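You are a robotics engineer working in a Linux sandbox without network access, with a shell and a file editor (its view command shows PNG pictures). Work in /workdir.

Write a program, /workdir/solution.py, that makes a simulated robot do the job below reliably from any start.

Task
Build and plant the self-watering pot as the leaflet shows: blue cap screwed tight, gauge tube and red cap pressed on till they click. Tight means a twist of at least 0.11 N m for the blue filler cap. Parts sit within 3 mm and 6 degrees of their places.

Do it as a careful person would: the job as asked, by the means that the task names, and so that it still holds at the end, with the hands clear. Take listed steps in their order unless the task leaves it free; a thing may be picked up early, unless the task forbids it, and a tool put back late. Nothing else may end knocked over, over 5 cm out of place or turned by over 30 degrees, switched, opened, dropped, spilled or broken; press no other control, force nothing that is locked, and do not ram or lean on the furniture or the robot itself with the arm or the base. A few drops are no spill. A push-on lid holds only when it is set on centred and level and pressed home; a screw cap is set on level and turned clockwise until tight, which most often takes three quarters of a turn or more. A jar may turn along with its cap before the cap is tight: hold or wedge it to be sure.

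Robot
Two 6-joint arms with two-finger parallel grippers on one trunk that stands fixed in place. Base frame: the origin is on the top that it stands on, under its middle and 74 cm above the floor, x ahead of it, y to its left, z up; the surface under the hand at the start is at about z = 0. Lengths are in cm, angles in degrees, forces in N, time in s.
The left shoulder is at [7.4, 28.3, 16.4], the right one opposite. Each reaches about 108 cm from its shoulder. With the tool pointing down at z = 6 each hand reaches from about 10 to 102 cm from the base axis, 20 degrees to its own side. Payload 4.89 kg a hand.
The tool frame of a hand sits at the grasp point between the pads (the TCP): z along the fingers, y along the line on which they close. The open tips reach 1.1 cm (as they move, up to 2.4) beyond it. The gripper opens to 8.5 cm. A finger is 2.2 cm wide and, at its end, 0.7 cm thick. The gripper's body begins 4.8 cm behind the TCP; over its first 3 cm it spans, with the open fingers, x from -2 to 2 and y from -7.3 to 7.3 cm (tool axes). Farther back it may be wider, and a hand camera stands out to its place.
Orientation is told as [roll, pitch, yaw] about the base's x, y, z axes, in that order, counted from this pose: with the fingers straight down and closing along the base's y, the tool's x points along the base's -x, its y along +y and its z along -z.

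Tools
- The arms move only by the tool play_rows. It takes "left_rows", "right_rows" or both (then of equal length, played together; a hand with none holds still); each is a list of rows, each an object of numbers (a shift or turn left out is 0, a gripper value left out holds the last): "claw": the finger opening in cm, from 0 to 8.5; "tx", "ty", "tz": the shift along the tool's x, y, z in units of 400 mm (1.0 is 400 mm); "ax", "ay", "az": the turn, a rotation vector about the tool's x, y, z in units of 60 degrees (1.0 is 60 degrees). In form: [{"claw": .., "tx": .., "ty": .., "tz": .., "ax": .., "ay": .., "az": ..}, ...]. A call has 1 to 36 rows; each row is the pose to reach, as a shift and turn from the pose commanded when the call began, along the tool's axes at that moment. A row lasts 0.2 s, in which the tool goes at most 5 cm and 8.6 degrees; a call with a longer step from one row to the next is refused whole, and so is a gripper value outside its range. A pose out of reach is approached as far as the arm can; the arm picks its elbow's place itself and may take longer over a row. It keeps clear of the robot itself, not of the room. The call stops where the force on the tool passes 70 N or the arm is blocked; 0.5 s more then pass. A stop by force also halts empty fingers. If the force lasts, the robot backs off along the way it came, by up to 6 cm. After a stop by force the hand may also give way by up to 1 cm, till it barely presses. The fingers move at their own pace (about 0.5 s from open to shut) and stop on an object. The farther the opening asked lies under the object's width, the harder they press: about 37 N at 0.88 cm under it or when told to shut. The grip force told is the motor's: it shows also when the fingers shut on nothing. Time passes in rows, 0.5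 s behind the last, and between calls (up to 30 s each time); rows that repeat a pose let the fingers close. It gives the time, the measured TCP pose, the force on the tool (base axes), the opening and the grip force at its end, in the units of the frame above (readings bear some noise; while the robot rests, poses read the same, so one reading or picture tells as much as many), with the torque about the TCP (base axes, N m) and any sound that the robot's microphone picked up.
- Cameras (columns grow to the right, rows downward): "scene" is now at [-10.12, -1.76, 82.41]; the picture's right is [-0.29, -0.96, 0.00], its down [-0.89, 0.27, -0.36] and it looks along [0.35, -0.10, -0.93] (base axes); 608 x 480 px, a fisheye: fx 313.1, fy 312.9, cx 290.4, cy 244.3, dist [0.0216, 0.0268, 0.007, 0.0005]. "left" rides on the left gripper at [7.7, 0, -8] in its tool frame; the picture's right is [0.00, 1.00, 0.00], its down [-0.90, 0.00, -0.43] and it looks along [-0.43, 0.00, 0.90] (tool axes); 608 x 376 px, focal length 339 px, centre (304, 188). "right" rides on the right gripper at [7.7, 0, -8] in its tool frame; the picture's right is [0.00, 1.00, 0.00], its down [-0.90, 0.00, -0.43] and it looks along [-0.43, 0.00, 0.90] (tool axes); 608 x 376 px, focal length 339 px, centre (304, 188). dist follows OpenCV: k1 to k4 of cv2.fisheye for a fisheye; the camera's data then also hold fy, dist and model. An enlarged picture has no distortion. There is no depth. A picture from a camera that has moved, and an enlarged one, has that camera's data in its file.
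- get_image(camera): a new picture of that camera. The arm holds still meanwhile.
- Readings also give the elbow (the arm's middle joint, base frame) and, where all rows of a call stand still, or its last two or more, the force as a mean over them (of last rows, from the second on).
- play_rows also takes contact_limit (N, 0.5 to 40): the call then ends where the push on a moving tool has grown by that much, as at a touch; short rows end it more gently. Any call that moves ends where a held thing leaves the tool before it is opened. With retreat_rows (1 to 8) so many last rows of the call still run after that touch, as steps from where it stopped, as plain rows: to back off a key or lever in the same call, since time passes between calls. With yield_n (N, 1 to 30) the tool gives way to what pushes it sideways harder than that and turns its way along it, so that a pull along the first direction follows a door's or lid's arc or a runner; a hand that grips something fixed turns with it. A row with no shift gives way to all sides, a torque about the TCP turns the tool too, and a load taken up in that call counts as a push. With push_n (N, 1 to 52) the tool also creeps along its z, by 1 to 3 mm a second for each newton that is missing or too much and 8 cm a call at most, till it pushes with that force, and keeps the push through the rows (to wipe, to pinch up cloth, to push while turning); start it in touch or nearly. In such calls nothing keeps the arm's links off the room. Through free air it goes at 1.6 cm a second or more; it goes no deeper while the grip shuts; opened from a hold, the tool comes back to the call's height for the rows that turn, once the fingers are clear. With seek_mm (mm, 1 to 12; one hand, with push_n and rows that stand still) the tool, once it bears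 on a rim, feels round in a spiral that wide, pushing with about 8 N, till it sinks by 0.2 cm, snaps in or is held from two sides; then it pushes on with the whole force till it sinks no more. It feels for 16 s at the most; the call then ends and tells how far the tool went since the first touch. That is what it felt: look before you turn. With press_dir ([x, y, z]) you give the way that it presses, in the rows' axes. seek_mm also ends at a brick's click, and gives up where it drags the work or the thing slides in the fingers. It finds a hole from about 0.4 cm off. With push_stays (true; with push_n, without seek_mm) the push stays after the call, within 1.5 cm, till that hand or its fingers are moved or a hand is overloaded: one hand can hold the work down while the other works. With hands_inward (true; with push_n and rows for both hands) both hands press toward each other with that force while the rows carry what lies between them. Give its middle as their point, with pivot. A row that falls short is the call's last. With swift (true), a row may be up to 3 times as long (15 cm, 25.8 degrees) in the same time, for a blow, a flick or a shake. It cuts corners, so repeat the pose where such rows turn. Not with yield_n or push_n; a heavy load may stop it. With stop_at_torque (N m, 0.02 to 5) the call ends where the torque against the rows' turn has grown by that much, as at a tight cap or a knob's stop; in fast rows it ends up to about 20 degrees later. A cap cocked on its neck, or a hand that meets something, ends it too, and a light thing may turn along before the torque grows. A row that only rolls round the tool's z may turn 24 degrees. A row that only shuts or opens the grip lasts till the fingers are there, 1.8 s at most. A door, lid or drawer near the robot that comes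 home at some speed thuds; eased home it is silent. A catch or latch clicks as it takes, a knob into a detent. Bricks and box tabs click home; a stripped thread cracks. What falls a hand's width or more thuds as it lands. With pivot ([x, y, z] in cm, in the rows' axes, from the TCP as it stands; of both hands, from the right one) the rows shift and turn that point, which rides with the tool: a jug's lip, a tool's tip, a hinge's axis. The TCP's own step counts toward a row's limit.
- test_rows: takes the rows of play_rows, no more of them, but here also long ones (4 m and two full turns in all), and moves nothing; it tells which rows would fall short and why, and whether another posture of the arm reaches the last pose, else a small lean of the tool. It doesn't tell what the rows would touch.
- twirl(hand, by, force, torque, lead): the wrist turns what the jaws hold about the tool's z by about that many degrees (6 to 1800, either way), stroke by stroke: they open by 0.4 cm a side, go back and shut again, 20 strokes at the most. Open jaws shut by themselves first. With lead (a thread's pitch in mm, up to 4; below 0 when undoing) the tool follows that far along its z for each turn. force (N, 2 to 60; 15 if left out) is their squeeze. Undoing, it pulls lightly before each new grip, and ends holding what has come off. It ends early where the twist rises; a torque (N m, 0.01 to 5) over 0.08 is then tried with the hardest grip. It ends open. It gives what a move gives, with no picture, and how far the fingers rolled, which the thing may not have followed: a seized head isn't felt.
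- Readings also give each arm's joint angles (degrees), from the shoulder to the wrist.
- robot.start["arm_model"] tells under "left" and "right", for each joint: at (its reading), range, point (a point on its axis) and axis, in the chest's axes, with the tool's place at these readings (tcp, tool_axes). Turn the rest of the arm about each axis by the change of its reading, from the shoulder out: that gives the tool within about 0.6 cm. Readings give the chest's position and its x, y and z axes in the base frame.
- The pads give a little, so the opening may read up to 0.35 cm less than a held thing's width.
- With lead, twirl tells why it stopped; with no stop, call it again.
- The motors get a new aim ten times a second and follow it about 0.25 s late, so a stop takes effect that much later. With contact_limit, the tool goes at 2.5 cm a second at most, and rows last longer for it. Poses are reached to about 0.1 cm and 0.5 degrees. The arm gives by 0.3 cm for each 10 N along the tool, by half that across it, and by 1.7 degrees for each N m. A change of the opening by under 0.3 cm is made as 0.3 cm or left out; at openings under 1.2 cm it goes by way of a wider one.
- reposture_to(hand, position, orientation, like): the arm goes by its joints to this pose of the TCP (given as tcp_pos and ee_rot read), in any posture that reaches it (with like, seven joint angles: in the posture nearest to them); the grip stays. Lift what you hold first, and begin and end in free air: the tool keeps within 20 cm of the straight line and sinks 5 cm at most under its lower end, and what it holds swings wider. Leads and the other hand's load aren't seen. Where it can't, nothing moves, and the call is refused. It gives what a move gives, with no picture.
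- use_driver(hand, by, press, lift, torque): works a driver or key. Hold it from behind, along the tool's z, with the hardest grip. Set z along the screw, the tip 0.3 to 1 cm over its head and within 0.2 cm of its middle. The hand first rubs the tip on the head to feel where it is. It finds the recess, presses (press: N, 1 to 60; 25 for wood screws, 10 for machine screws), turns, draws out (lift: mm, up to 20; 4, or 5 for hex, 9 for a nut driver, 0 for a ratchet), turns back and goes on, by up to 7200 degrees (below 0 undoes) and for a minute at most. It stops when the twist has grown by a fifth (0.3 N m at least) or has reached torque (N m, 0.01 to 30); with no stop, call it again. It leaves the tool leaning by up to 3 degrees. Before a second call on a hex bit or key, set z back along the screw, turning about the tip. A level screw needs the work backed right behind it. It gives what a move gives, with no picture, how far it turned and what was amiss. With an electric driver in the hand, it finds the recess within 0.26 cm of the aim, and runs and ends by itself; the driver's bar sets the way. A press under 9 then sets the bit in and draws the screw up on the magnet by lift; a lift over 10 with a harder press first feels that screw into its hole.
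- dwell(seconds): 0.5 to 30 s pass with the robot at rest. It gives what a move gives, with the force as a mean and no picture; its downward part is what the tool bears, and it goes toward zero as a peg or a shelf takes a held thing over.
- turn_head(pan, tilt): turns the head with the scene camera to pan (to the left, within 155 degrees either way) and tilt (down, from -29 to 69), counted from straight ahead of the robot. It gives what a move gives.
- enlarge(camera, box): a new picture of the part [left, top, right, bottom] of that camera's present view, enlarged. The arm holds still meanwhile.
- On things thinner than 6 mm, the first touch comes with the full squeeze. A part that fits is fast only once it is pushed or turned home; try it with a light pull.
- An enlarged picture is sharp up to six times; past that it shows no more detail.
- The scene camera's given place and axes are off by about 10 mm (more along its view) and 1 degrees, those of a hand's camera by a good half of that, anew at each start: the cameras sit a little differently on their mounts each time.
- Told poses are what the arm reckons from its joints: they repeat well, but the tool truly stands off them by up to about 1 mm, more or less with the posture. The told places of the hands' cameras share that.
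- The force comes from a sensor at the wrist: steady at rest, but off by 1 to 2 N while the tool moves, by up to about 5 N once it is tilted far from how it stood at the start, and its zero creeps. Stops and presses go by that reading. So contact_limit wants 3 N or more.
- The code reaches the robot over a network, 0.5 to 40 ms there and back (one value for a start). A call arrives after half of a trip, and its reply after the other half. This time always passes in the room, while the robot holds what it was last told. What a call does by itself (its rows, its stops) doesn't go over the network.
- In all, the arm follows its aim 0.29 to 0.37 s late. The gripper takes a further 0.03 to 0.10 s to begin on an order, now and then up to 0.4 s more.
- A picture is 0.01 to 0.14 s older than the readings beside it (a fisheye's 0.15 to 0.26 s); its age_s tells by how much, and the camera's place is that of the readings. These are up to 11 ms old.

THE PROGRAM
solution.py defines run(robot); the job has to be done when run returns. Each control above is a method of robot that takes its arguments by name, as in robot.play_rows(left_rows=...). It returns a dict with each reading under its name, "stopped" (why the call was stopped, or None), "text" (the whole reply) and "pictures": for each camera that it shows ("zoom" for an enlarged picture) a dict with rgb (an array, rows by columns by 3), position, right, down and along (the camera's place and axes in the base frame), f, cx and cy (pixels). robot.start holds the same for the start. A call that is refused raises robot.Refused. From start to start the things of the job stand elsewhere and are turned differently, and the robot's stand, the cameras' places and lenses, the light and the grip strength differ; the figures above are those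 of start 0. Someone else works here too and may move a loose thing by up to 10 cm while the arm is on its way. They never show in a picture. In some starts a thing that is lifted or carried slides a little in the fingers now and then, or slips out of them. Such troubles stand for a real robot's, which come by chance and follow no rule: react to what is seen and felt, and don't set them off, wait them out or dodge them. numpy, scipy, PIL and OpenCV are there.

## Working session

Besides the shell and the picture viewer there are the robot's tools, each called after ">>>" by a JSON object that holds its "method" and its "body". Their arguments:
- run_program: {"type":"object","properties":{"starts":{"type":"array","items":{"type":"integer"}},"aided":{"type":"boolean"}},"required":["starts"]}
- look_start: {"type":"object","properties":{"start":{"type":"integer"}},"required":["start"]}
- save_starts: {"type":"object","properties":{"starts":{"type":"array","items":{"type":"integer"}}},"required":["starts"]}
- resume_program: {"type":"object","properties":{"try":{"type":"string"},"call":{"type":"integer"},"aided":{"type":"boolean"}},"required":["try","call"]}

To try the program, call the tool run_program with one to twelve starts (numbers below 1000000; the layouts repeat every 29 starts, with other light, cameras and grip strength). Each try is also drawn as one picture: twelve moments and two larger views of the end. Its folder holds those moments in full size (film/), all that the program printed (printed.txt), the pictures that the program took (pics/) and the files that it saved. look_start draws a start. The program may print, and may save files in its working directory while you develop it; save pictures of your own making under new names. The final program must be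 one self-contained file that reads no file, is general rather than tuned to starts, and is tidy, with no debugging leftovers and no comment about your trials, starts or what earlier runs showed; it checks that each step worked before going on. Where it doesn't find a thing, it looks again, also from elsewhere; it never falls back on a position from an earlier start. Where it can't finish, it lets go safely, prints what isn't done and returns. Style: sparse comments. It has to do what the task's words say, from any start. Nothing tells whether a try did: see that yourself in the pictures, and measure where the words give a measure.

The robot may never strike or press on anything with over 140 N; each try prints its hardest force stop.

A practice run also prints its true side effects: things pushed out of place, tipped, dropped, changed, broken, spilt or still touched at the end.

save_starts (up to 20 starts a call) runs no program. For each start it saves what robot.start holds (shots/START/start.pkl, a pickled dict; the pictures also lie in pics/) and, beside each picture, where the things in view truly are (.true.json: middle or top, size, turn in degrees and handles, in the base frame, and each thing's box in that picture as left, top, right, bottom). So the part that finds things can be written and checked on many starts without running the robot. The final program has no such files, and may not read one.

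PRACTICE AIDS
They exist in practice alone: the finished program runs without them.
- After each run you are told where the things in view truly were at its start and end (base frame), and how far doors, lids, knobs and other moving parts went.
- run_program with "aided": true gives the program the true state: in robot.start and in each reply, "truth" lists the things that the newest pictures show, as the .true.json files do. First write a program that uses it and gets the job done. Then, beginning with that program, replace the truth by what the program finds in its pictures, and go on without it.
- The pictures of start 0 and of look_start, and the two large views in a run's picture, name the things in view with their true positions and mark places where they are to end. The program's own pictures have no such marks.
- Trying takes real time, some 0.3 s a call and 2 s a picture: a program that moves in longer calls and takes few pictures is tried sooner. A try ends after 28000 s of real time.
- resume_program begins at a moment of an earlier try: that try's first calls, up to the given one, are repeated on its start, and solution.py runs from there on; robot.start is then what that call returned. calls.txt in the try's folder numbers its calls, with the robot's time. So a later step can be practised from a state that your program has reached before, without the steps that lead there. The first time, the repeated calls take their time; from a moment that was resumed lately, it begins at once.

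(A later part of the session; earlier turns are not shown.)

View /workdir/runs/044_start87/film.png

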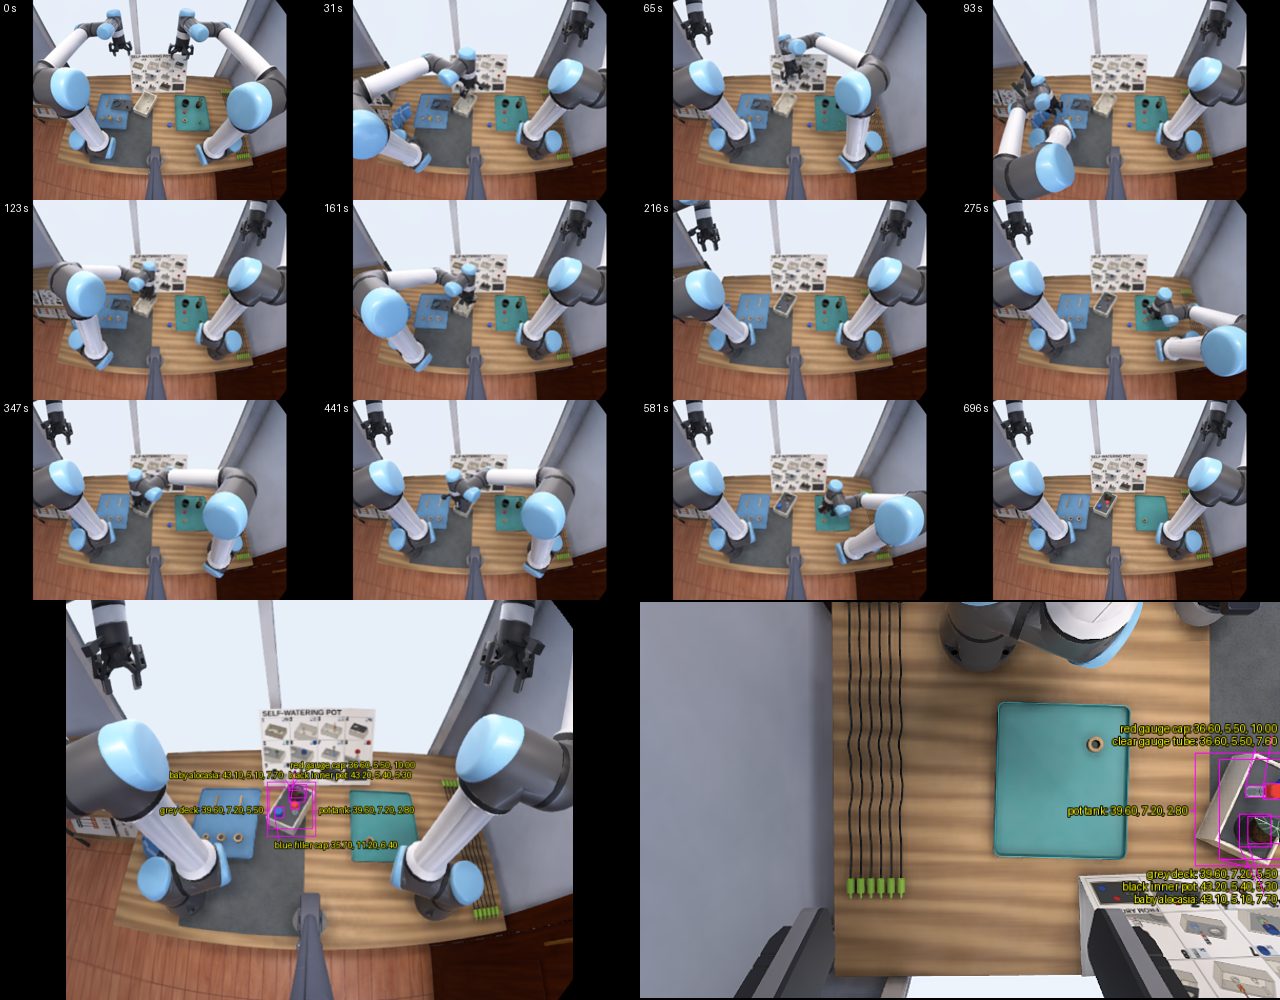

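>>> {"method": "run_program", "body": {"starts": [93,94,95,96,97,98,99,101,102,103,104,105]}}

```text
start 93: the program ran to its end; ended at 613 s after 369 calls; force stops 0; side effects: none; picture: runs/045_start93/film.png
truly, at the start (base frame, cm): pot tank middle [39.9, 2.4, 2.8], turned -63.0 degrees; grey deck middle [37.7, 36.8, 2.1], turned 69.0 degrees; green strainer middle [32.3, -31.6, 2.1], turned -144.0 degrees; black inner pot middle [40.5, -20.9, 2.6], turned -89.0 degrees; baby alocasia middle [40.0, -30.9, 4.5], turned -89.0 degrees; blue filler cap middle [24.7, -36.8, 1.6], turned 44.0 degrees; clear gauge tube middle [28.0, 25.5, 2.9], turned -90.0 degrees; red gauge cap middle [34.0, -21.5, 1.1], turned -139.0 degrees; self-watering pot leaflet middle [61.3, 2.9, 13.3], turned -90.0 degrees; teal planter tray middle [34.6, -25.9, 0.8], turned -89.0 degrees; blue planter tray middle [35.0, 32.0, 0.8], turned -90.0 degrees
truly, at the end (base frame, cm): pot tank middle [39.9, 2.4, 2.8], turned -63.0 degrees; clay wick middle [38.1, 6.0, 2.2], turned -153.0 degrees; yellow float middle [43.3, 1.9, 4.6], turned -141.0 degrees; grey deck middle [40.0, 2.5, 5.5], turned -63.0 degrees; black inner pot middle [38.2, 6.0, 5.3], turned -107.0 degrees; baby alocasia middle [38.5, 6.1, 7.7], turned -63.0 degrees; blue filler cap middle [40.5, -3.1, 6.4], turned 178.0 degrees; clear gauge tube middle [43.4, 1.9, 7.6], turned -108.0 degrees; red gauge cap middle [43.4, 1.9, 10.0], turned -113.0 degrees
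The pot is built and planted.

start 94: the program ran to its end; ended at 693 s after 414 calls; force stops 0; side effects: none; picture: runs/045_start94/film.png
truly, at the start (base frame, cm): pot tank middle [25.5, 0.8, 2.8], turned 130.0 degrees; yellow float middle [23.0, 32.0, 4.2], turned -90.0 degrees; grey deck middle [37.5, 27.0, 2.1], turned 96.0 degrees; green strainer middle [24.6, -20.5, 2.1], turned 80.0 degrees; black inner pot middle [34.4, -19.8, 2.6], turned -88.0 degrees; baby alocasia middle [34.0, -29.8, 4.5], turned -88.0 degrees; blue filler cap middle [27.0, -29.4, 1.6], turned -167.0 degrees; clear gauge tube middle [23.0, 25.5, 2.9], turned -90.0 degrees; red gauge cap middle [27.0, -25.0, 1.1], turned -98.0 degrees; self-watering pot leaflet middle [56.0, 4.9, 13.3], turned -89.0 degrees; blue planter tray middle [30.0, 32.0, 0.8], turned -90.0 degrees; teal planter tray middle [28.5, -25.0, 0.8], turned -88.0 degrees
truly, at the end (base frame, cm): pot tank middle [25.5, 0.8, 2.8], turned 130.0 degrees; clay wick middle [28.1, -2.3, 2.2], turned -153.0 degrees; yellow float middle [22.1, 0.5, 4.6], turned -122.0 degrees; grey deck middle [25.5, 0.7, 5.5], turned 129.0 degrees; black inner pot middle [28.1, -2.4, 5.3], turned -78.0 degrees; baby alocasia middle [27.8, -2.6, 7.7], turned 127.0 degrees; blue filler cap middle [23.8, 6.0, 6.4], turned -155.0 degrees; clear gauge tube middle [22.1, 0.5, 7.6], turned -96.0 degrees; red gauge cap middle [22.1, 0.5, 10.0], turned -17.0 degrees
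The pot is built and planted.

start 95: the program ran to its end; ended at 648 s after 388 calls; force stops 0; side effects: none; picture: runs/045_start95/film.png
truly, at the start (base frame, cm): pot tank middle [37.0, 8.0, 2.8], turned 95.0 degrees; grey deck middle [49.5, 34.1, 2.3], turned 12.0 degrees; green strainer middle [32.9, -30.9, 2.1], turned -96.0 degrees; black inner pot middle [41.0, -21.0, 2.6], turned -90.0 degrees; baby alocasia middle [40.3, -31.0, 4.5], turned -90.0 degrees; blue filler cap middle [27.6, -45.8, 1.2], turned 114.0 degrees; red gauge cap middle [24.3, -36.5, 1.1], turned -70.0 degrees; self-watering pot leaflet middle [60.5, 3.0, 13.3], turned -90.0 degrees; teal planter tray middle [35.0, -26.0, 0.8], turned -90.0 degrees; blue planter tray middle [35.0, 32.0, 0.8], turned -90.0 degrees
truly, at the end (base frame, cm): pot tank middle [37.0, 8.0, 2.8], turned 95.0 degrees; clay wick middle [37.4, 4.1, 2.2], turned -176.0 degrees; yellow float middle [34.0, 9.8, 4.6], turned -168.0 degrees; grey deck middle [37.1, 8.1, 5.5], turned 95.0 degrees; black inner pot middle [37.4, 4.2, 5.3], turned -24.0 degrees; baby alocasia middle [37.2, 4.2, 7.7], turned 95.0 degrees; blue filler cap middle [38.7, 13.5, 6.4], turned -166.0 degrees; clear gauge tube middle [34.1, 9.9, 7.6], turned -129.0 degrees; red gauge cap middle [34.1, 9.9, 10.0], turned 55.0 degrees
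deck: the deck is not where it was
The pot is built and planted.

start 96: the program ran to its end; ended at 635 s after 416 calls; force stops 0; side effects: none; picture: runs/045_start96/film.png
truly, at the start (base frame, cm): pot tank middle [32.0, 4.2, 2.8], turned -130.0 degrees; grey deck middle [41.1, 36.7, 2.1], turned 158.0 degrees; green strainer middle [30.3, -17.9, 2.1], turned -143.0 degrees; black inner pot middle [41.0, -21.0, 2.6], turned -90.0 degrees; baby alocasia middle [40.3, -31.0, 4.5], turned -90.0 degrees; blue filler cap middle [24.0, -45.2, 1.2], turned -54.0 degrees; clear gauge tube middle [28.0, 25.5, 2.9], turned -90.0 degrees; red gauge cap middle [33.0, -46.0, 0.7], turned 133.0 degrees; self-watering pot leaflet middle [60.5, 3.0, 13.3], turned -90.0 degrees; teal planter tray middle [35.0, -26.0, 0.8], turned -90.0 degrees; blue planter tray middle [35.0, 32.0, 0.8], turned -90.0 degrees
truly, at the end (base frame, cm): pot tank middle [32.0, 4.3, 2.8], turned -131.0 degrees; clay wick middle [34.6, 7.3, 2.2], turned -85.0 degrees; yellow float middle [32.9, 0.9, 4.6], turned -154.0 degrees; grey deck middle [32.1, 4.3, 5.5], turned -131.0 degrees; black inner pot middle [34.7, 7.3, 5.3], turned -66.0 degrees; baby alocasia middle [34.9, 7.2, 7.7], turned -131.0 degrees; blue filler cap middle [27.1, 1.7, 6.4], turned 22.0 degrees; clear gauge tube middle [32.9, 0.9, 7.6], turned -130.0 degrees; red gauge cap middle [32.9, 0.9, 10.0], turned -161.0 degrees
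plant: the right hand did not get there (stopped in row 3 (right hand): the held thing left the tool; the commanded pose is now the measured one)
The pot is built and planted.

start 97: the program ran to its end; ended at 605 s after 374 calls; force stops 0; side effects: none; picture: runs/045_start97/film.png
truly, at the start (base frame, cm): pot tank middle [35.5, -5.3, 2.8], turned -38.0 degrees; grey deck middle [39.2, 31.1, 2.0], turned 167.0 degrees; green strainer middle [28.2, -33.0, 2.1], turned 163.0 degrees; black inner pot middle [41.0, -26.0, 2.6], turned -90.0 degrees; baby alocasia middle [40.3, -36.0, 4.5], turned -90.0 degrees; blue filler cap middle [34.5, -26.4, 1.6], turned 104.0 degrees; clear gauge tube middle [28.0, 20.5, 2.9], turned -90.0 degrees; self-watering pot leaflet middle [60.7, -6.2, 13.3], turned -89.0 degrees; teal planter tray middle [35.0, -31.0, 0.8], turned -90.0 degrees; tube plug middle [54.3, -62.0, 0.7], turned 90.0 degrees; tube plug middle [54.3, -63.9, 0.7], turned 90.0 degrees; tube plug middle [54.3, -65.8, 0.7], turned 90.0 degrees; tube plug middle [54.3, -67.7, 0.7], turned 90.0 degrees; blue planter tray middle [35.0, 27.0, 0.8], turned -90.0 degrees; tube plug middle [54.3, -69.6, 0.7], turned 90.0 degrees
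truly, at the end (base frame, cm): pot tank middle [35.5, -5.3, 2.8], turned -38.0 degrees; clay wick middle [32.4, -2.9, 2.2], turned -157.0 degrees; yellow float middle [38.8, -4.4, 4.6], turned -143.0 degrees; grey deck middle [35.6, -5.3, 5.5], turned -38.0 degrees; black inner pot middle [32.4, -2.8, 5.3], turned -67.0 degrees; baby alocasia middle [32.6, -2.6, 7.7], turned -38.0 degrees; blue filler cap middle [38.5, -10.0, 6.4], turned 114.0 degrees; clear gauge tube middle [38.9, -4.3, 7.6], turned -112.0 degrees; red gauge cap middle [38.9, -4.3, 10.0], turned 153.0 degrees
The pot is built and planted.

start 98: the program ran to its end; ended at 607 s after 369 calls; force stops 0; side effects: none; picture: runs/045_start98/film.png
truly, at the start (base frame, cm): pot tank middle [36.2, 2.4, 2.8], turned -141.0 degrees; grey deck middle [39.4, 31.2, 2.0], turned -46.0 degrees; green strainer middle [27.8, -17.5, 1.7], turned -105.0 degrees; black inner pot middle [41.0, -26.0, 2.6], turned -90.0 degrees; baby alocasia middle [40.3, -36.0, 4.5], turned -90.0 degrees; blue filler cap middle [33.2, -40.0, 1.6], turned -151.0 degrees; red gauge cap middle [25.3, -38.4, 1.1], turned 25.0 degrees; self-watering pot leaflet middle [61.2, 2.4, 13.3], turned -88.0 degrees; teal planter tray middle [35.0, -31.0, 0.8], turned -90.0 degrees; blue planter tray middle [35.0, 27.0, 0.8], turned -90.0 degrees; tube plug middle [54.3, -62.0, 0.7], turned 90.0 degrees
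truly, at the end (base frame, cm): pot tank middle [36.2, 2.4, 2.8], turned -141.0 degrees; clay wick middle [39.3, 4.9, 2.2], turned -172.0 degrees; yellow float middle [36.4, -1.1, 4.6], turned -141.0 degrees; grey deck middle [36.2, 2.4, 5.5], turned -142.0 degrees; black inner pot middle [39.4, 4.9, 5.3], turned -36.0 degrees; baby alocasia middle [39.6, 4.6, 7.7], turned -141.0 degrees; blue filler cap middle [30.9, 0.7, 6.4], turned -35.0 degrees; clear gauge tube middle [36.4, -1.1, 7.6], turned -111.0 degrees; red gauge cap middle [36.4, -1.1, 10.0], turned 167.0 degrees
The pot is built and planted.

start 99: the program ran to its end; ended at 605 s after 361 calls; force stops 0; side effects: none; picture: runs/045_start99/film.png
truly, at the start (base frame, cm): pot tank middle [31.8, 0.0, 2.8], turned 57.0 degrees; grey deck middle [44.4, 36.9, 2.2], turned -175.0 degrees; green strainer middle [23.1, -34.8, 2.1], turned -166.0 degrees; black inner pot middle [41.0, -21.0, 2.6], turned -90.0 degrees; baby alocasia middle [40.3, -31.0, 4.5], turned -90.0 degrees; blue filler cap middle [29.9, -43.2, 1.2], turned -113.0 degrees; red gauge cap middle [34.3, -19.9, 1.1], turned 83.0 degrees; self-watering pot leaflet middle [60.9, 3.2, 13.3], turned -91.0 degrees; teal planter tray middle [35.0, -26.0, 0.8], turned -90.0 degrees; tube plug middle [54.3, -57.0, 0.7], turned 90.0 degrees; blue planter tray middle [35.0, 32.0, 0.8], turned -90.0 degrees; tube plug middle [54.3, -58.9, 0.7], turned 90.0 degrees; tube plug middle [54.3, -60.8, 0.7], turned 90.0 degrees; tube plug middle [54.3, -62.7, 0.7], turned 90.0 degrees; tube plug middle [54.3, -64.6, 0.7], turned 90.0 degrees
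truly, at the end (base frame, cm): pot tank middle [31.8, 0.0, 2.8], turned 57.0 degrees; clay wick middle [29.6, -3.4, 2.2], turned -153.0 degrees; yellow float middle [30.5, 3.1, 4.6], turned 168.0 degrees; grey deck middle [31.9, 0.0, 5.5], turned 57.0 degrees; black inner pot middle [29.7, -3.3, 5.3], turned -48.0 degrees; baby alocasia middle [29.5, -3.1, 7.7], turned 56.0 degrees; blue filler cap middle [36.4, 3.3, 6.4], turned 50.0 degrees; clear gauge tube middle [30.6, 3.2, 7.6], turned -138.0 degrees; red gauge cap middle [30.6, 3.2, 10.0], turned 113.0 degrees
The pot is built and planted.

start 101: the program ran to its end; ended at 615 s after 376 calls; force stops 0; side effects: none; picture: runs/045_start101/film.png
truly, at the start (base frame, cm): pot tank middle [34.7, 4.3, 2.8], turned -18.0 degrees; yellow float middle [28.0, 32.0, 4.2], turned -90.0 degrees; grey deck middle [44.4, 35.8, 2.2], turned -156.0 degrees; green strainer middle [32.8, -18.4, 2.1], turned -38.0 degrees; black inner pot middle [41.0, -21.0, 2.6], turned -90.0 degrees; baby alocasia middle [40.3, -31.0, 4.5], turned -90.0 degrees; blue filler cap middle [23.5, -36.7, 1.6], turned -104.0 degrees; clear gauge tube middle [28.0, 25.5, 2.9], turned -90.0 degrees; red gauge cap middle [30.5, -9.2, 0.7], turned -73.0 degrees; self-watering pot leaflet middle [61.1, 0.8, 13.3], turned -91.0 degrees; blue planter tray middle [35.0, 32.0, 0.8], turned -90.0 degrees; teal planter tray middle [35.0, -26.0, 0.8], turned -90.0 degrees
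truly, at the end (base frame, cm): pot tank middle [34.7, 4.3, 2.8], turned -18.0 degrees; clay wick middle [30.8, 5.5, 2.2], turned -155.0 degrees; yellow float middle [37.5, 6.3, 4.6], turned -127.0 degrees; grey deck middle [34.8, 4.4, 5.5], turned -18.0 degrees; black inner pot middle [30.9, 5.5, 5.3], turned -65.0 degrees; baby alocasia middle [31.1, 5.9, 7.7], turned -20.0 degrees; blue filler cap middle [39.1, 0.8, 6.4], turned 43.0 degrees; clear gauge tube middle [37.5, 6.4, 7.6], turned -108.0 degrees; red gauge cap middle [37.5, 6.4, 10.0], turned 27.0 degrees
plant: the plant is not where it was
The pot is built and planted.

start 102: the program ran to its end; ended at 636 s after 370 calls; force stops 0; side effects: none; picture: runs/045_start102/film.png
truly, at the start (base frame, cm): pot tank middle [38.6, -1.4, 2.8], turned 120.0 degrees; yellow float middle [28.0, 32.0, 4.2], turned -90.0 degrees; grey deck middle [38.0, 23.0, 2.2], turned 107.0 degrees; green strainer middle [30.2, -16.1, 2.1], turned -80.0 degrees; black inner pot middle [41.0, -21.0, 2.6], turned -90.0 degrees; baby alocasia middle [40.3, -31.0, 4.5], turned -90.0 degrees; blue filler cap middle [25.8, -8.6, 1.2], turned 130.0 degrees; red gauge cap middle [31.0, -30.9, 1.1], turned -108.0 degrees; self-watering pot leaflet middle [60.8, 0.6, 13.3], turned -90.0 degrees; teal planter tray middle [35.0, -26.0, 0.8], turned -90.0 degrees; blue planter tray middle [35.0, 32.0, 0.8], turned -90.0 degrees
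truly, at the end (base frame, cm): pot tank middle [38.6, -1.4, 2.8], turned 120.0 degrees; clay wick middle [40.7, -4.9, 2.2], turned -167.0 degrees; yellow float middle [35.2, -1.1, 4.6], turned -138.0 degrees; grey deck middle [38.6, -1.4, 5.5], turned 120.0 degrees; black inner pot middle [40.6, -4.8, 5.3], turned -89.0 degrees; baby alocasia middle [40.2, -5.0, 7.7], turned 120.0 degrees; blue filler cap middle [37.8, 4.1, 6.4], turned 100.0 degrees; clear gauge tube middle [35.2, -1.0, 7.6], turned -88.0 degrees; red gauge cap middle [35.2, -1.0, 10.0], turned -75.0 degrees
The pot is built and planted.

start 103: the program ran to its end; ended at 742 s after 467 calls; force stops 0; side effects: none; picture: runs/045_start103/film.png
truly, at the start (base frame, cm): pot tank middle [29.8, 0.4, 2.8], turned 7.0 degrees; grey deck middle [47.5, 34.4, 2.2], turned -58.0 degrees; green strainer middle [34.3, -16.4, 2.1], turned 81.0 degrees; black inner pot middle [41.0, -21.0, 2.6], turned -90.0 degrees; baby alocasia middle [40.3, -31.0, 4.5], turned -90.0 degrees; blue filler cap middle [29.6, -44.8, 1.2], turned 14.0 degrees; red gauge cap middle [26.3, -10.4, 0.7], turned 21.0 degrees; self-watering pot leaflet middle [60.5, 3.0, 13.3], turned -90.0 degrees; teal planter tray middle [35.0, -26.0, 0.8], turned -90.0 degrees; blue planter tray middle [35.0, 32.0, 0.8], turned -90.0 degrees
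truly, at the end (base frame, cm): pot tank middle [29.9, 0.4, 2.8], turned 7.0 degrees; clay wick middle [26.0, -0.1, 2.2], turned -102.0 degrees; yellow float middle [31.4, 3.4, 4.6], turned -135.0 degrees; grey deck middle [29.9, 0.4, 5.5], turned 7.0 degrees; black inner pot middle [26.0, -0.1, 5.3], turned -52.0 degrees; baby alocasia middle [26.0, 0.3, 7.7], turned 7.0 degrees; blue filler cap middle [35.3, -0.9, 6.4], turned 94.0 degrees; clear gauge tube middle [31.6, 3.4, 7.6], turned -140.0 degrees; red gauge cap middle [31.6, 3.4, 10.0], turned -45.0 degrees
strainer: the strainer is not where it was
The pot is built and planted.

start 104: the program ran to its end; ended at 666 s after 403 calls; force stops 0; side effects: none; picture: runs/045_start104/film.png
truly, at the start (base frame, cm): pot tank middle [24.7, 0.4, 2.8], turned 96.0 degrees; yellow float middle [22.7, 30.6, 4.2], turned -89.0 degrees; grey deck middle [42.6, 33.4, 2.2], turned 177.0 degrees; black inner pot middle [36.0, -21.0, 2.6], turned -90.0 degrees; baby alocasia middle [35.3, -31.0, 4.5], turned -90.0 degrees; blue filler cap middle [28.2, -15.3, 1.6], turned -137.0 degrees; clear gauge tube middle [22.9, 24.1, 2.9], turned -89.0 degrees; red gauge cap middle [29.9, -25.1, 1.1], turned 9.0 degrees; self-watering pot leaflet middle [56.4, 3.5, 13.3], turned -91.0 degrees; teal planter tray middle [30.0, -26.0, 0.8], turned -90.0 degrees; tube plug middle [49.3, -57.0, 0.7], turned 90.0 degrees; blue planter tray middle [29.7, 30.7, 0.8], turned -89.0 degrees
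truly, at the end (base frame, cm): pot tank middle [24.7, 0.4, 2.8], turned 96.0 degrees; clay wick middle [25.1, -3.5, 2.2], turned -113.0 degrees; yellow float middle [21.7, 2.1, 4.6], turned -157.0 degrees; grey deck middle [24.7, 0.5, 5.5], turned 96.0 degrees; black inner pot middle [25.1, -3.5, 5.3], turned -23.0 degrees; baby alocasia middle [24.8, -3.5, 7.7], turned 96.0 degrees; blue filler cap middle [26.2, 5.8, 6.4], turned 127.0 degrees; clear gauge tube middle [21.7, 2.2, 7.6], turned -112.0 degrees; red gauge cap middle [21.7, 2.2, 10.0], turned -30.0 degrees
The pot is built and planted.

start 105: the program ran to its end; ended at 584 s after 342 calls; force stops 0; side effects: none; picture: runs/045_start105/film.png
truly, at the start (base frame, cm): pot tank middle [37.6, 5.6, 2.8], turned -3.0 degrees; grey deck middle [40.1, 26.3, 2.1], turned -90.0 degrees; green strainer middle [33.5, -9.3, 1.7], turned -93.0 degrees; black inner pot middle [41.0, -21.0, 2.6], turned -90.0 degrees; baby alocasia middle [40.3, -31.0, 4.5], turned -90.0 degrees; blue filler cap middle [31.8, -15.6, 1.6], turned 99.0 degrees; red gauge cap middle [23.0, -34.1, 1.1], turned 75.0 degrees; self-watering pot leaflet middle [61.3, 0.0, 13.3], turned -88.0 degrees; teal planter tray middle [35.0, -26.0, 0.8], turned -90.0 degrees; blue planter tray middle [34.8, 31.7, 0.8], turned -91.0 degrees
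truly, at the end (base frame, cm): pot tank middle [37.6, 5.6, 2.8], turned -4.0 degrees; clay wick middle [33.6, 5.9, 2.2], turned -79.0 degrees; yellow float middle [39.7, 8.2, 4.6], turned -142.0 degrees; grey deck middle [37.6, 5.7, 5.5], turned -4.0 degrees; black inner pot middle [33.7, 5.9, 5.3], turned -48.0 degrees; baby alocasia middle [33.7, 6.2, 7.7], turned -4.0 degrees; blue filler cap middle [42.7, 3.3, 6.4], turned 53.0 degrees; clear gauge tube middle [39.8, 8.3, 7.6], turned -79.0 degrees; red gauge cap middle [39.8, 8.3, 10.0], turned 86.0 degrees
The pot is built and planted.
```

View /workdir/runs/045_start96/film.png

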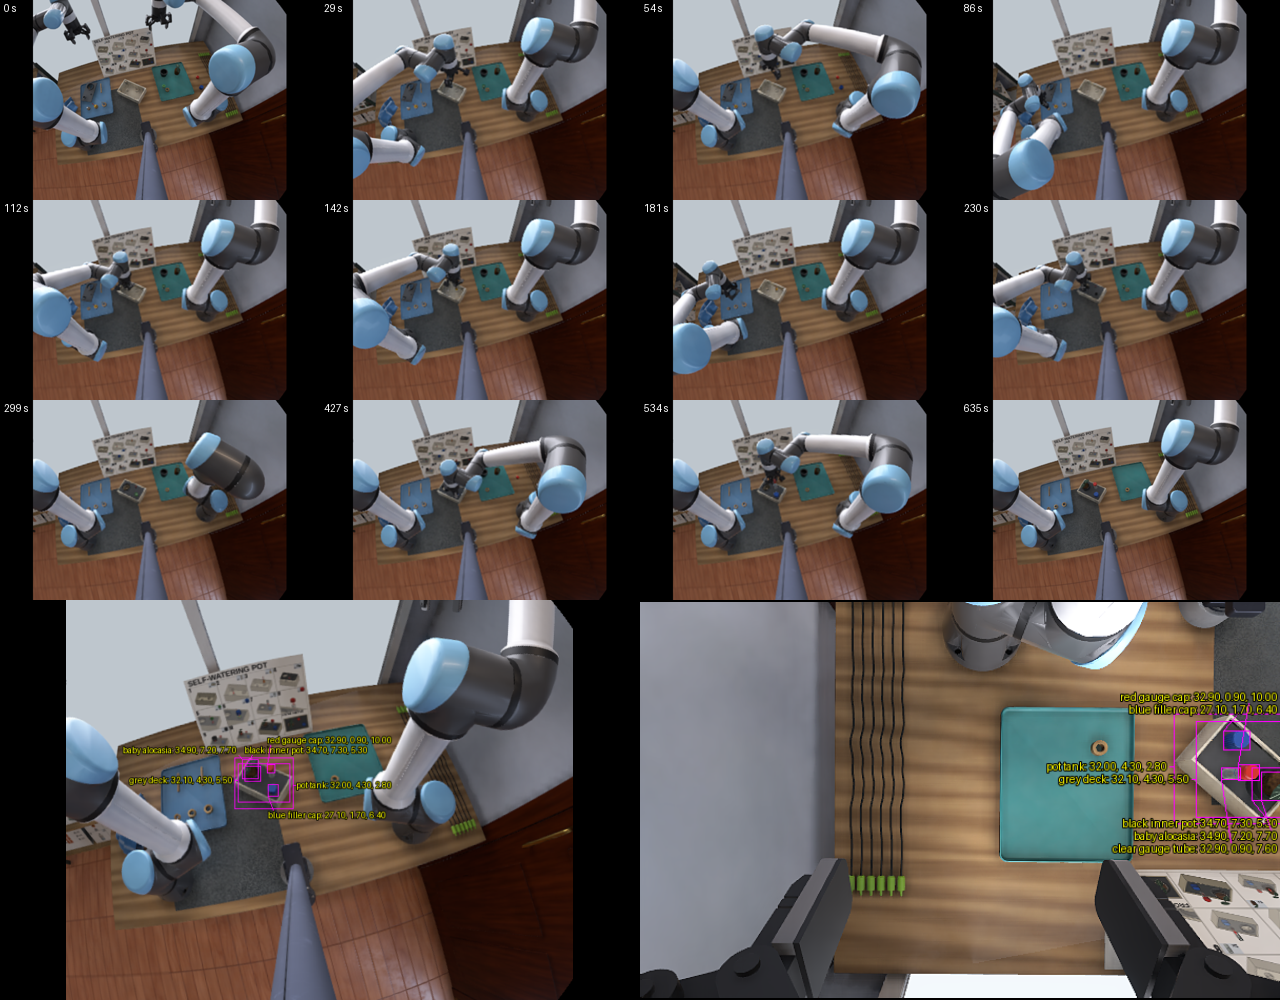

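```bash
cd /workdir && cat runs/045_start96/printed.txt; grep -n -i "left the tool\|thud" runs/045_start96/calls.txt | head; echo; for d in runs/044_* runs/045_*; do echo "$d: thud=$(grep -c -i thud $d/calls.txt) left=$(grep -c 'left the tool' $d/calls.txt) :: $(tr '\n' '|' < $d/printed.txt | cut -c1-200)"; done; tail -60 runs/045_start96/calls.txt | cut -c1-200; ls runs/045_start96/pics | tail -20
```

```text
plant: the right hand did not get there (stopped in row 3 (right hand): the held thing left the tool; the commanded pose is now the measured one)
The pot is built and planted.

runs/044_start100: thud=0 left=0 :: strainer: the strainer is not where it was|The pot is built and planted.|
runs/044_start82: thud=0 left=0 :: The pot is built and planted.|
runs/044_start83: thud=0 left=0 :: The pot is built and planted.|
runs/044_start84: thud=0 left=0 :: The pot is built and planted.|
runs/044_start85: thud=0 left=0 :: The pot is built and planted.|
runs/044_start86: thud=0 left=0 :: blue cap: the blue cap is not where it was|The pot is built and planted.|
runs/044_start87: thud=0 left=0 :: strainer: the strainer is not where it was|The pot is built and planted.|
runs/044_start88: thud=0 left=0 :: The pot is built and planted.|
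runs/044_start89: thud=0 left=0 :: The pot is built and planted.|
runs/044_start90: thud=0 left=0 :: The pot is built and planted.|
runs/044_start91: thud=0 left=0 :: The pot is built and planted.|
runs/044_start92: thud=0 left=0 :: The pot is built and planted.|
runs/045_start101: thud=0 left=0 :: plant: the plant is not where it was|The pot is built and planted.|
runs/045_start102: thud=0 left=0 :: The pot is built and planted.|
runs/045_start103: thud=0 left=0 :: strainer: the strainer is not where it was|The pot is built and planted.|
runs/045_start104: thud=0 left=0 :: The pot is built and planted.|
runs/045_start105: thud=0 left=0 :: The pot is built and planted.|
runs/045_start93: thud=0 left=0 :: The pot is built and planted.|
runs/045_start94: thud=0 left=0 :: The pot is built and planted.|
runs/045_start95: thud=0 left=0 :: deck: the deck is not where it was|The pot is built and planted.|
runs/045_start96: thud=0 left=0 :: plant: the right hand did not get there (stopped in row 3 (right hand): the held thing left the tool; the commanded pose is now the measured one)|The pot is built and planted.|
runs/045_start97: thud=0 left=0 :: The pot is built and planted.|
runs/045_start98: thud=0 left=0 :: The pot is built and planted.|
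runs/045_start99: thud=0 left=0 :: The pot is built and planted.|
357 554.0 s play_rows
358 554.0 s enlarge
359 555.3 s play_rows
360 562.1 s play_rows
361 562.1 s enlarge
362 563.4 s play_rows
363 564.9 s play_rows
364 567.1 s play_rows
365 567.1 s enlarge
366 567.3 s test_rows
367 569.5 s play_rows
368 572.6 s play_rows
369 573.8 s play_rows
370 573.8 s get_image
371 574.1 s enlarge
372 574.2 s enlarge
373 575.6 s play_rows
374 575.6 s enlarge
375 582.6 s play_rows
376 584.1 s play_rows
377 586.5 s play_rows
378 586.5 s get_image
379 586.7 s enlarge
380 587.5 s test_rows
381 587.5 s test_rows
382 588.8 s play_rows
383 592.2 s play_rows
384 593.5 s play_rows
385 593.5 s enlarge
386 594.8 s play_rows
387 602.4 s play_rows
388 602.4 s enlarge
389 603.7 s play_rows
390 605.4 s play_rows
391 607.8 s play_rows
392 607.8 s enlarge
393 607.9 s test_rows
394 610.1 s play_rows
395 613.6 s play_rows
396 614.8 s play_rows
397 614.9 s get_image
398 615.2 s enlarge
399 615.6 s test_rows
400 616.9 s play_rows
401 616.9 s get_image
402 617.2 s enlarge
403 617.3 s enlarge
404 618.7 s play_rows
405 618.7 s enlarge
406 620.1 s play_rows
407 620.1 s enlarge
408 621.5 s play_rows
409 621.5 s enlarge
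410 622.7 s play_rows
411 624.1 s play_rows
412 626.6 s play_rows
413 629.8 s play_rows
414 629.8 s get_image
415 630.2 s enlarge
416 634.6 s play_rows
441_right.json
441_right.png
442_zoom.json
442_zoom.png
445_right.json
445_right.png
446_zoom.json
446_zoom.png
447_zoom.json
447_zoom.png
449_zoom.json
449_zoom.png
451_zoom.json
451_zoom.png
453_zoom.json
453_zoom.png
459_right.json
459_right.png
460_zoom.json
460_zoom.png
```

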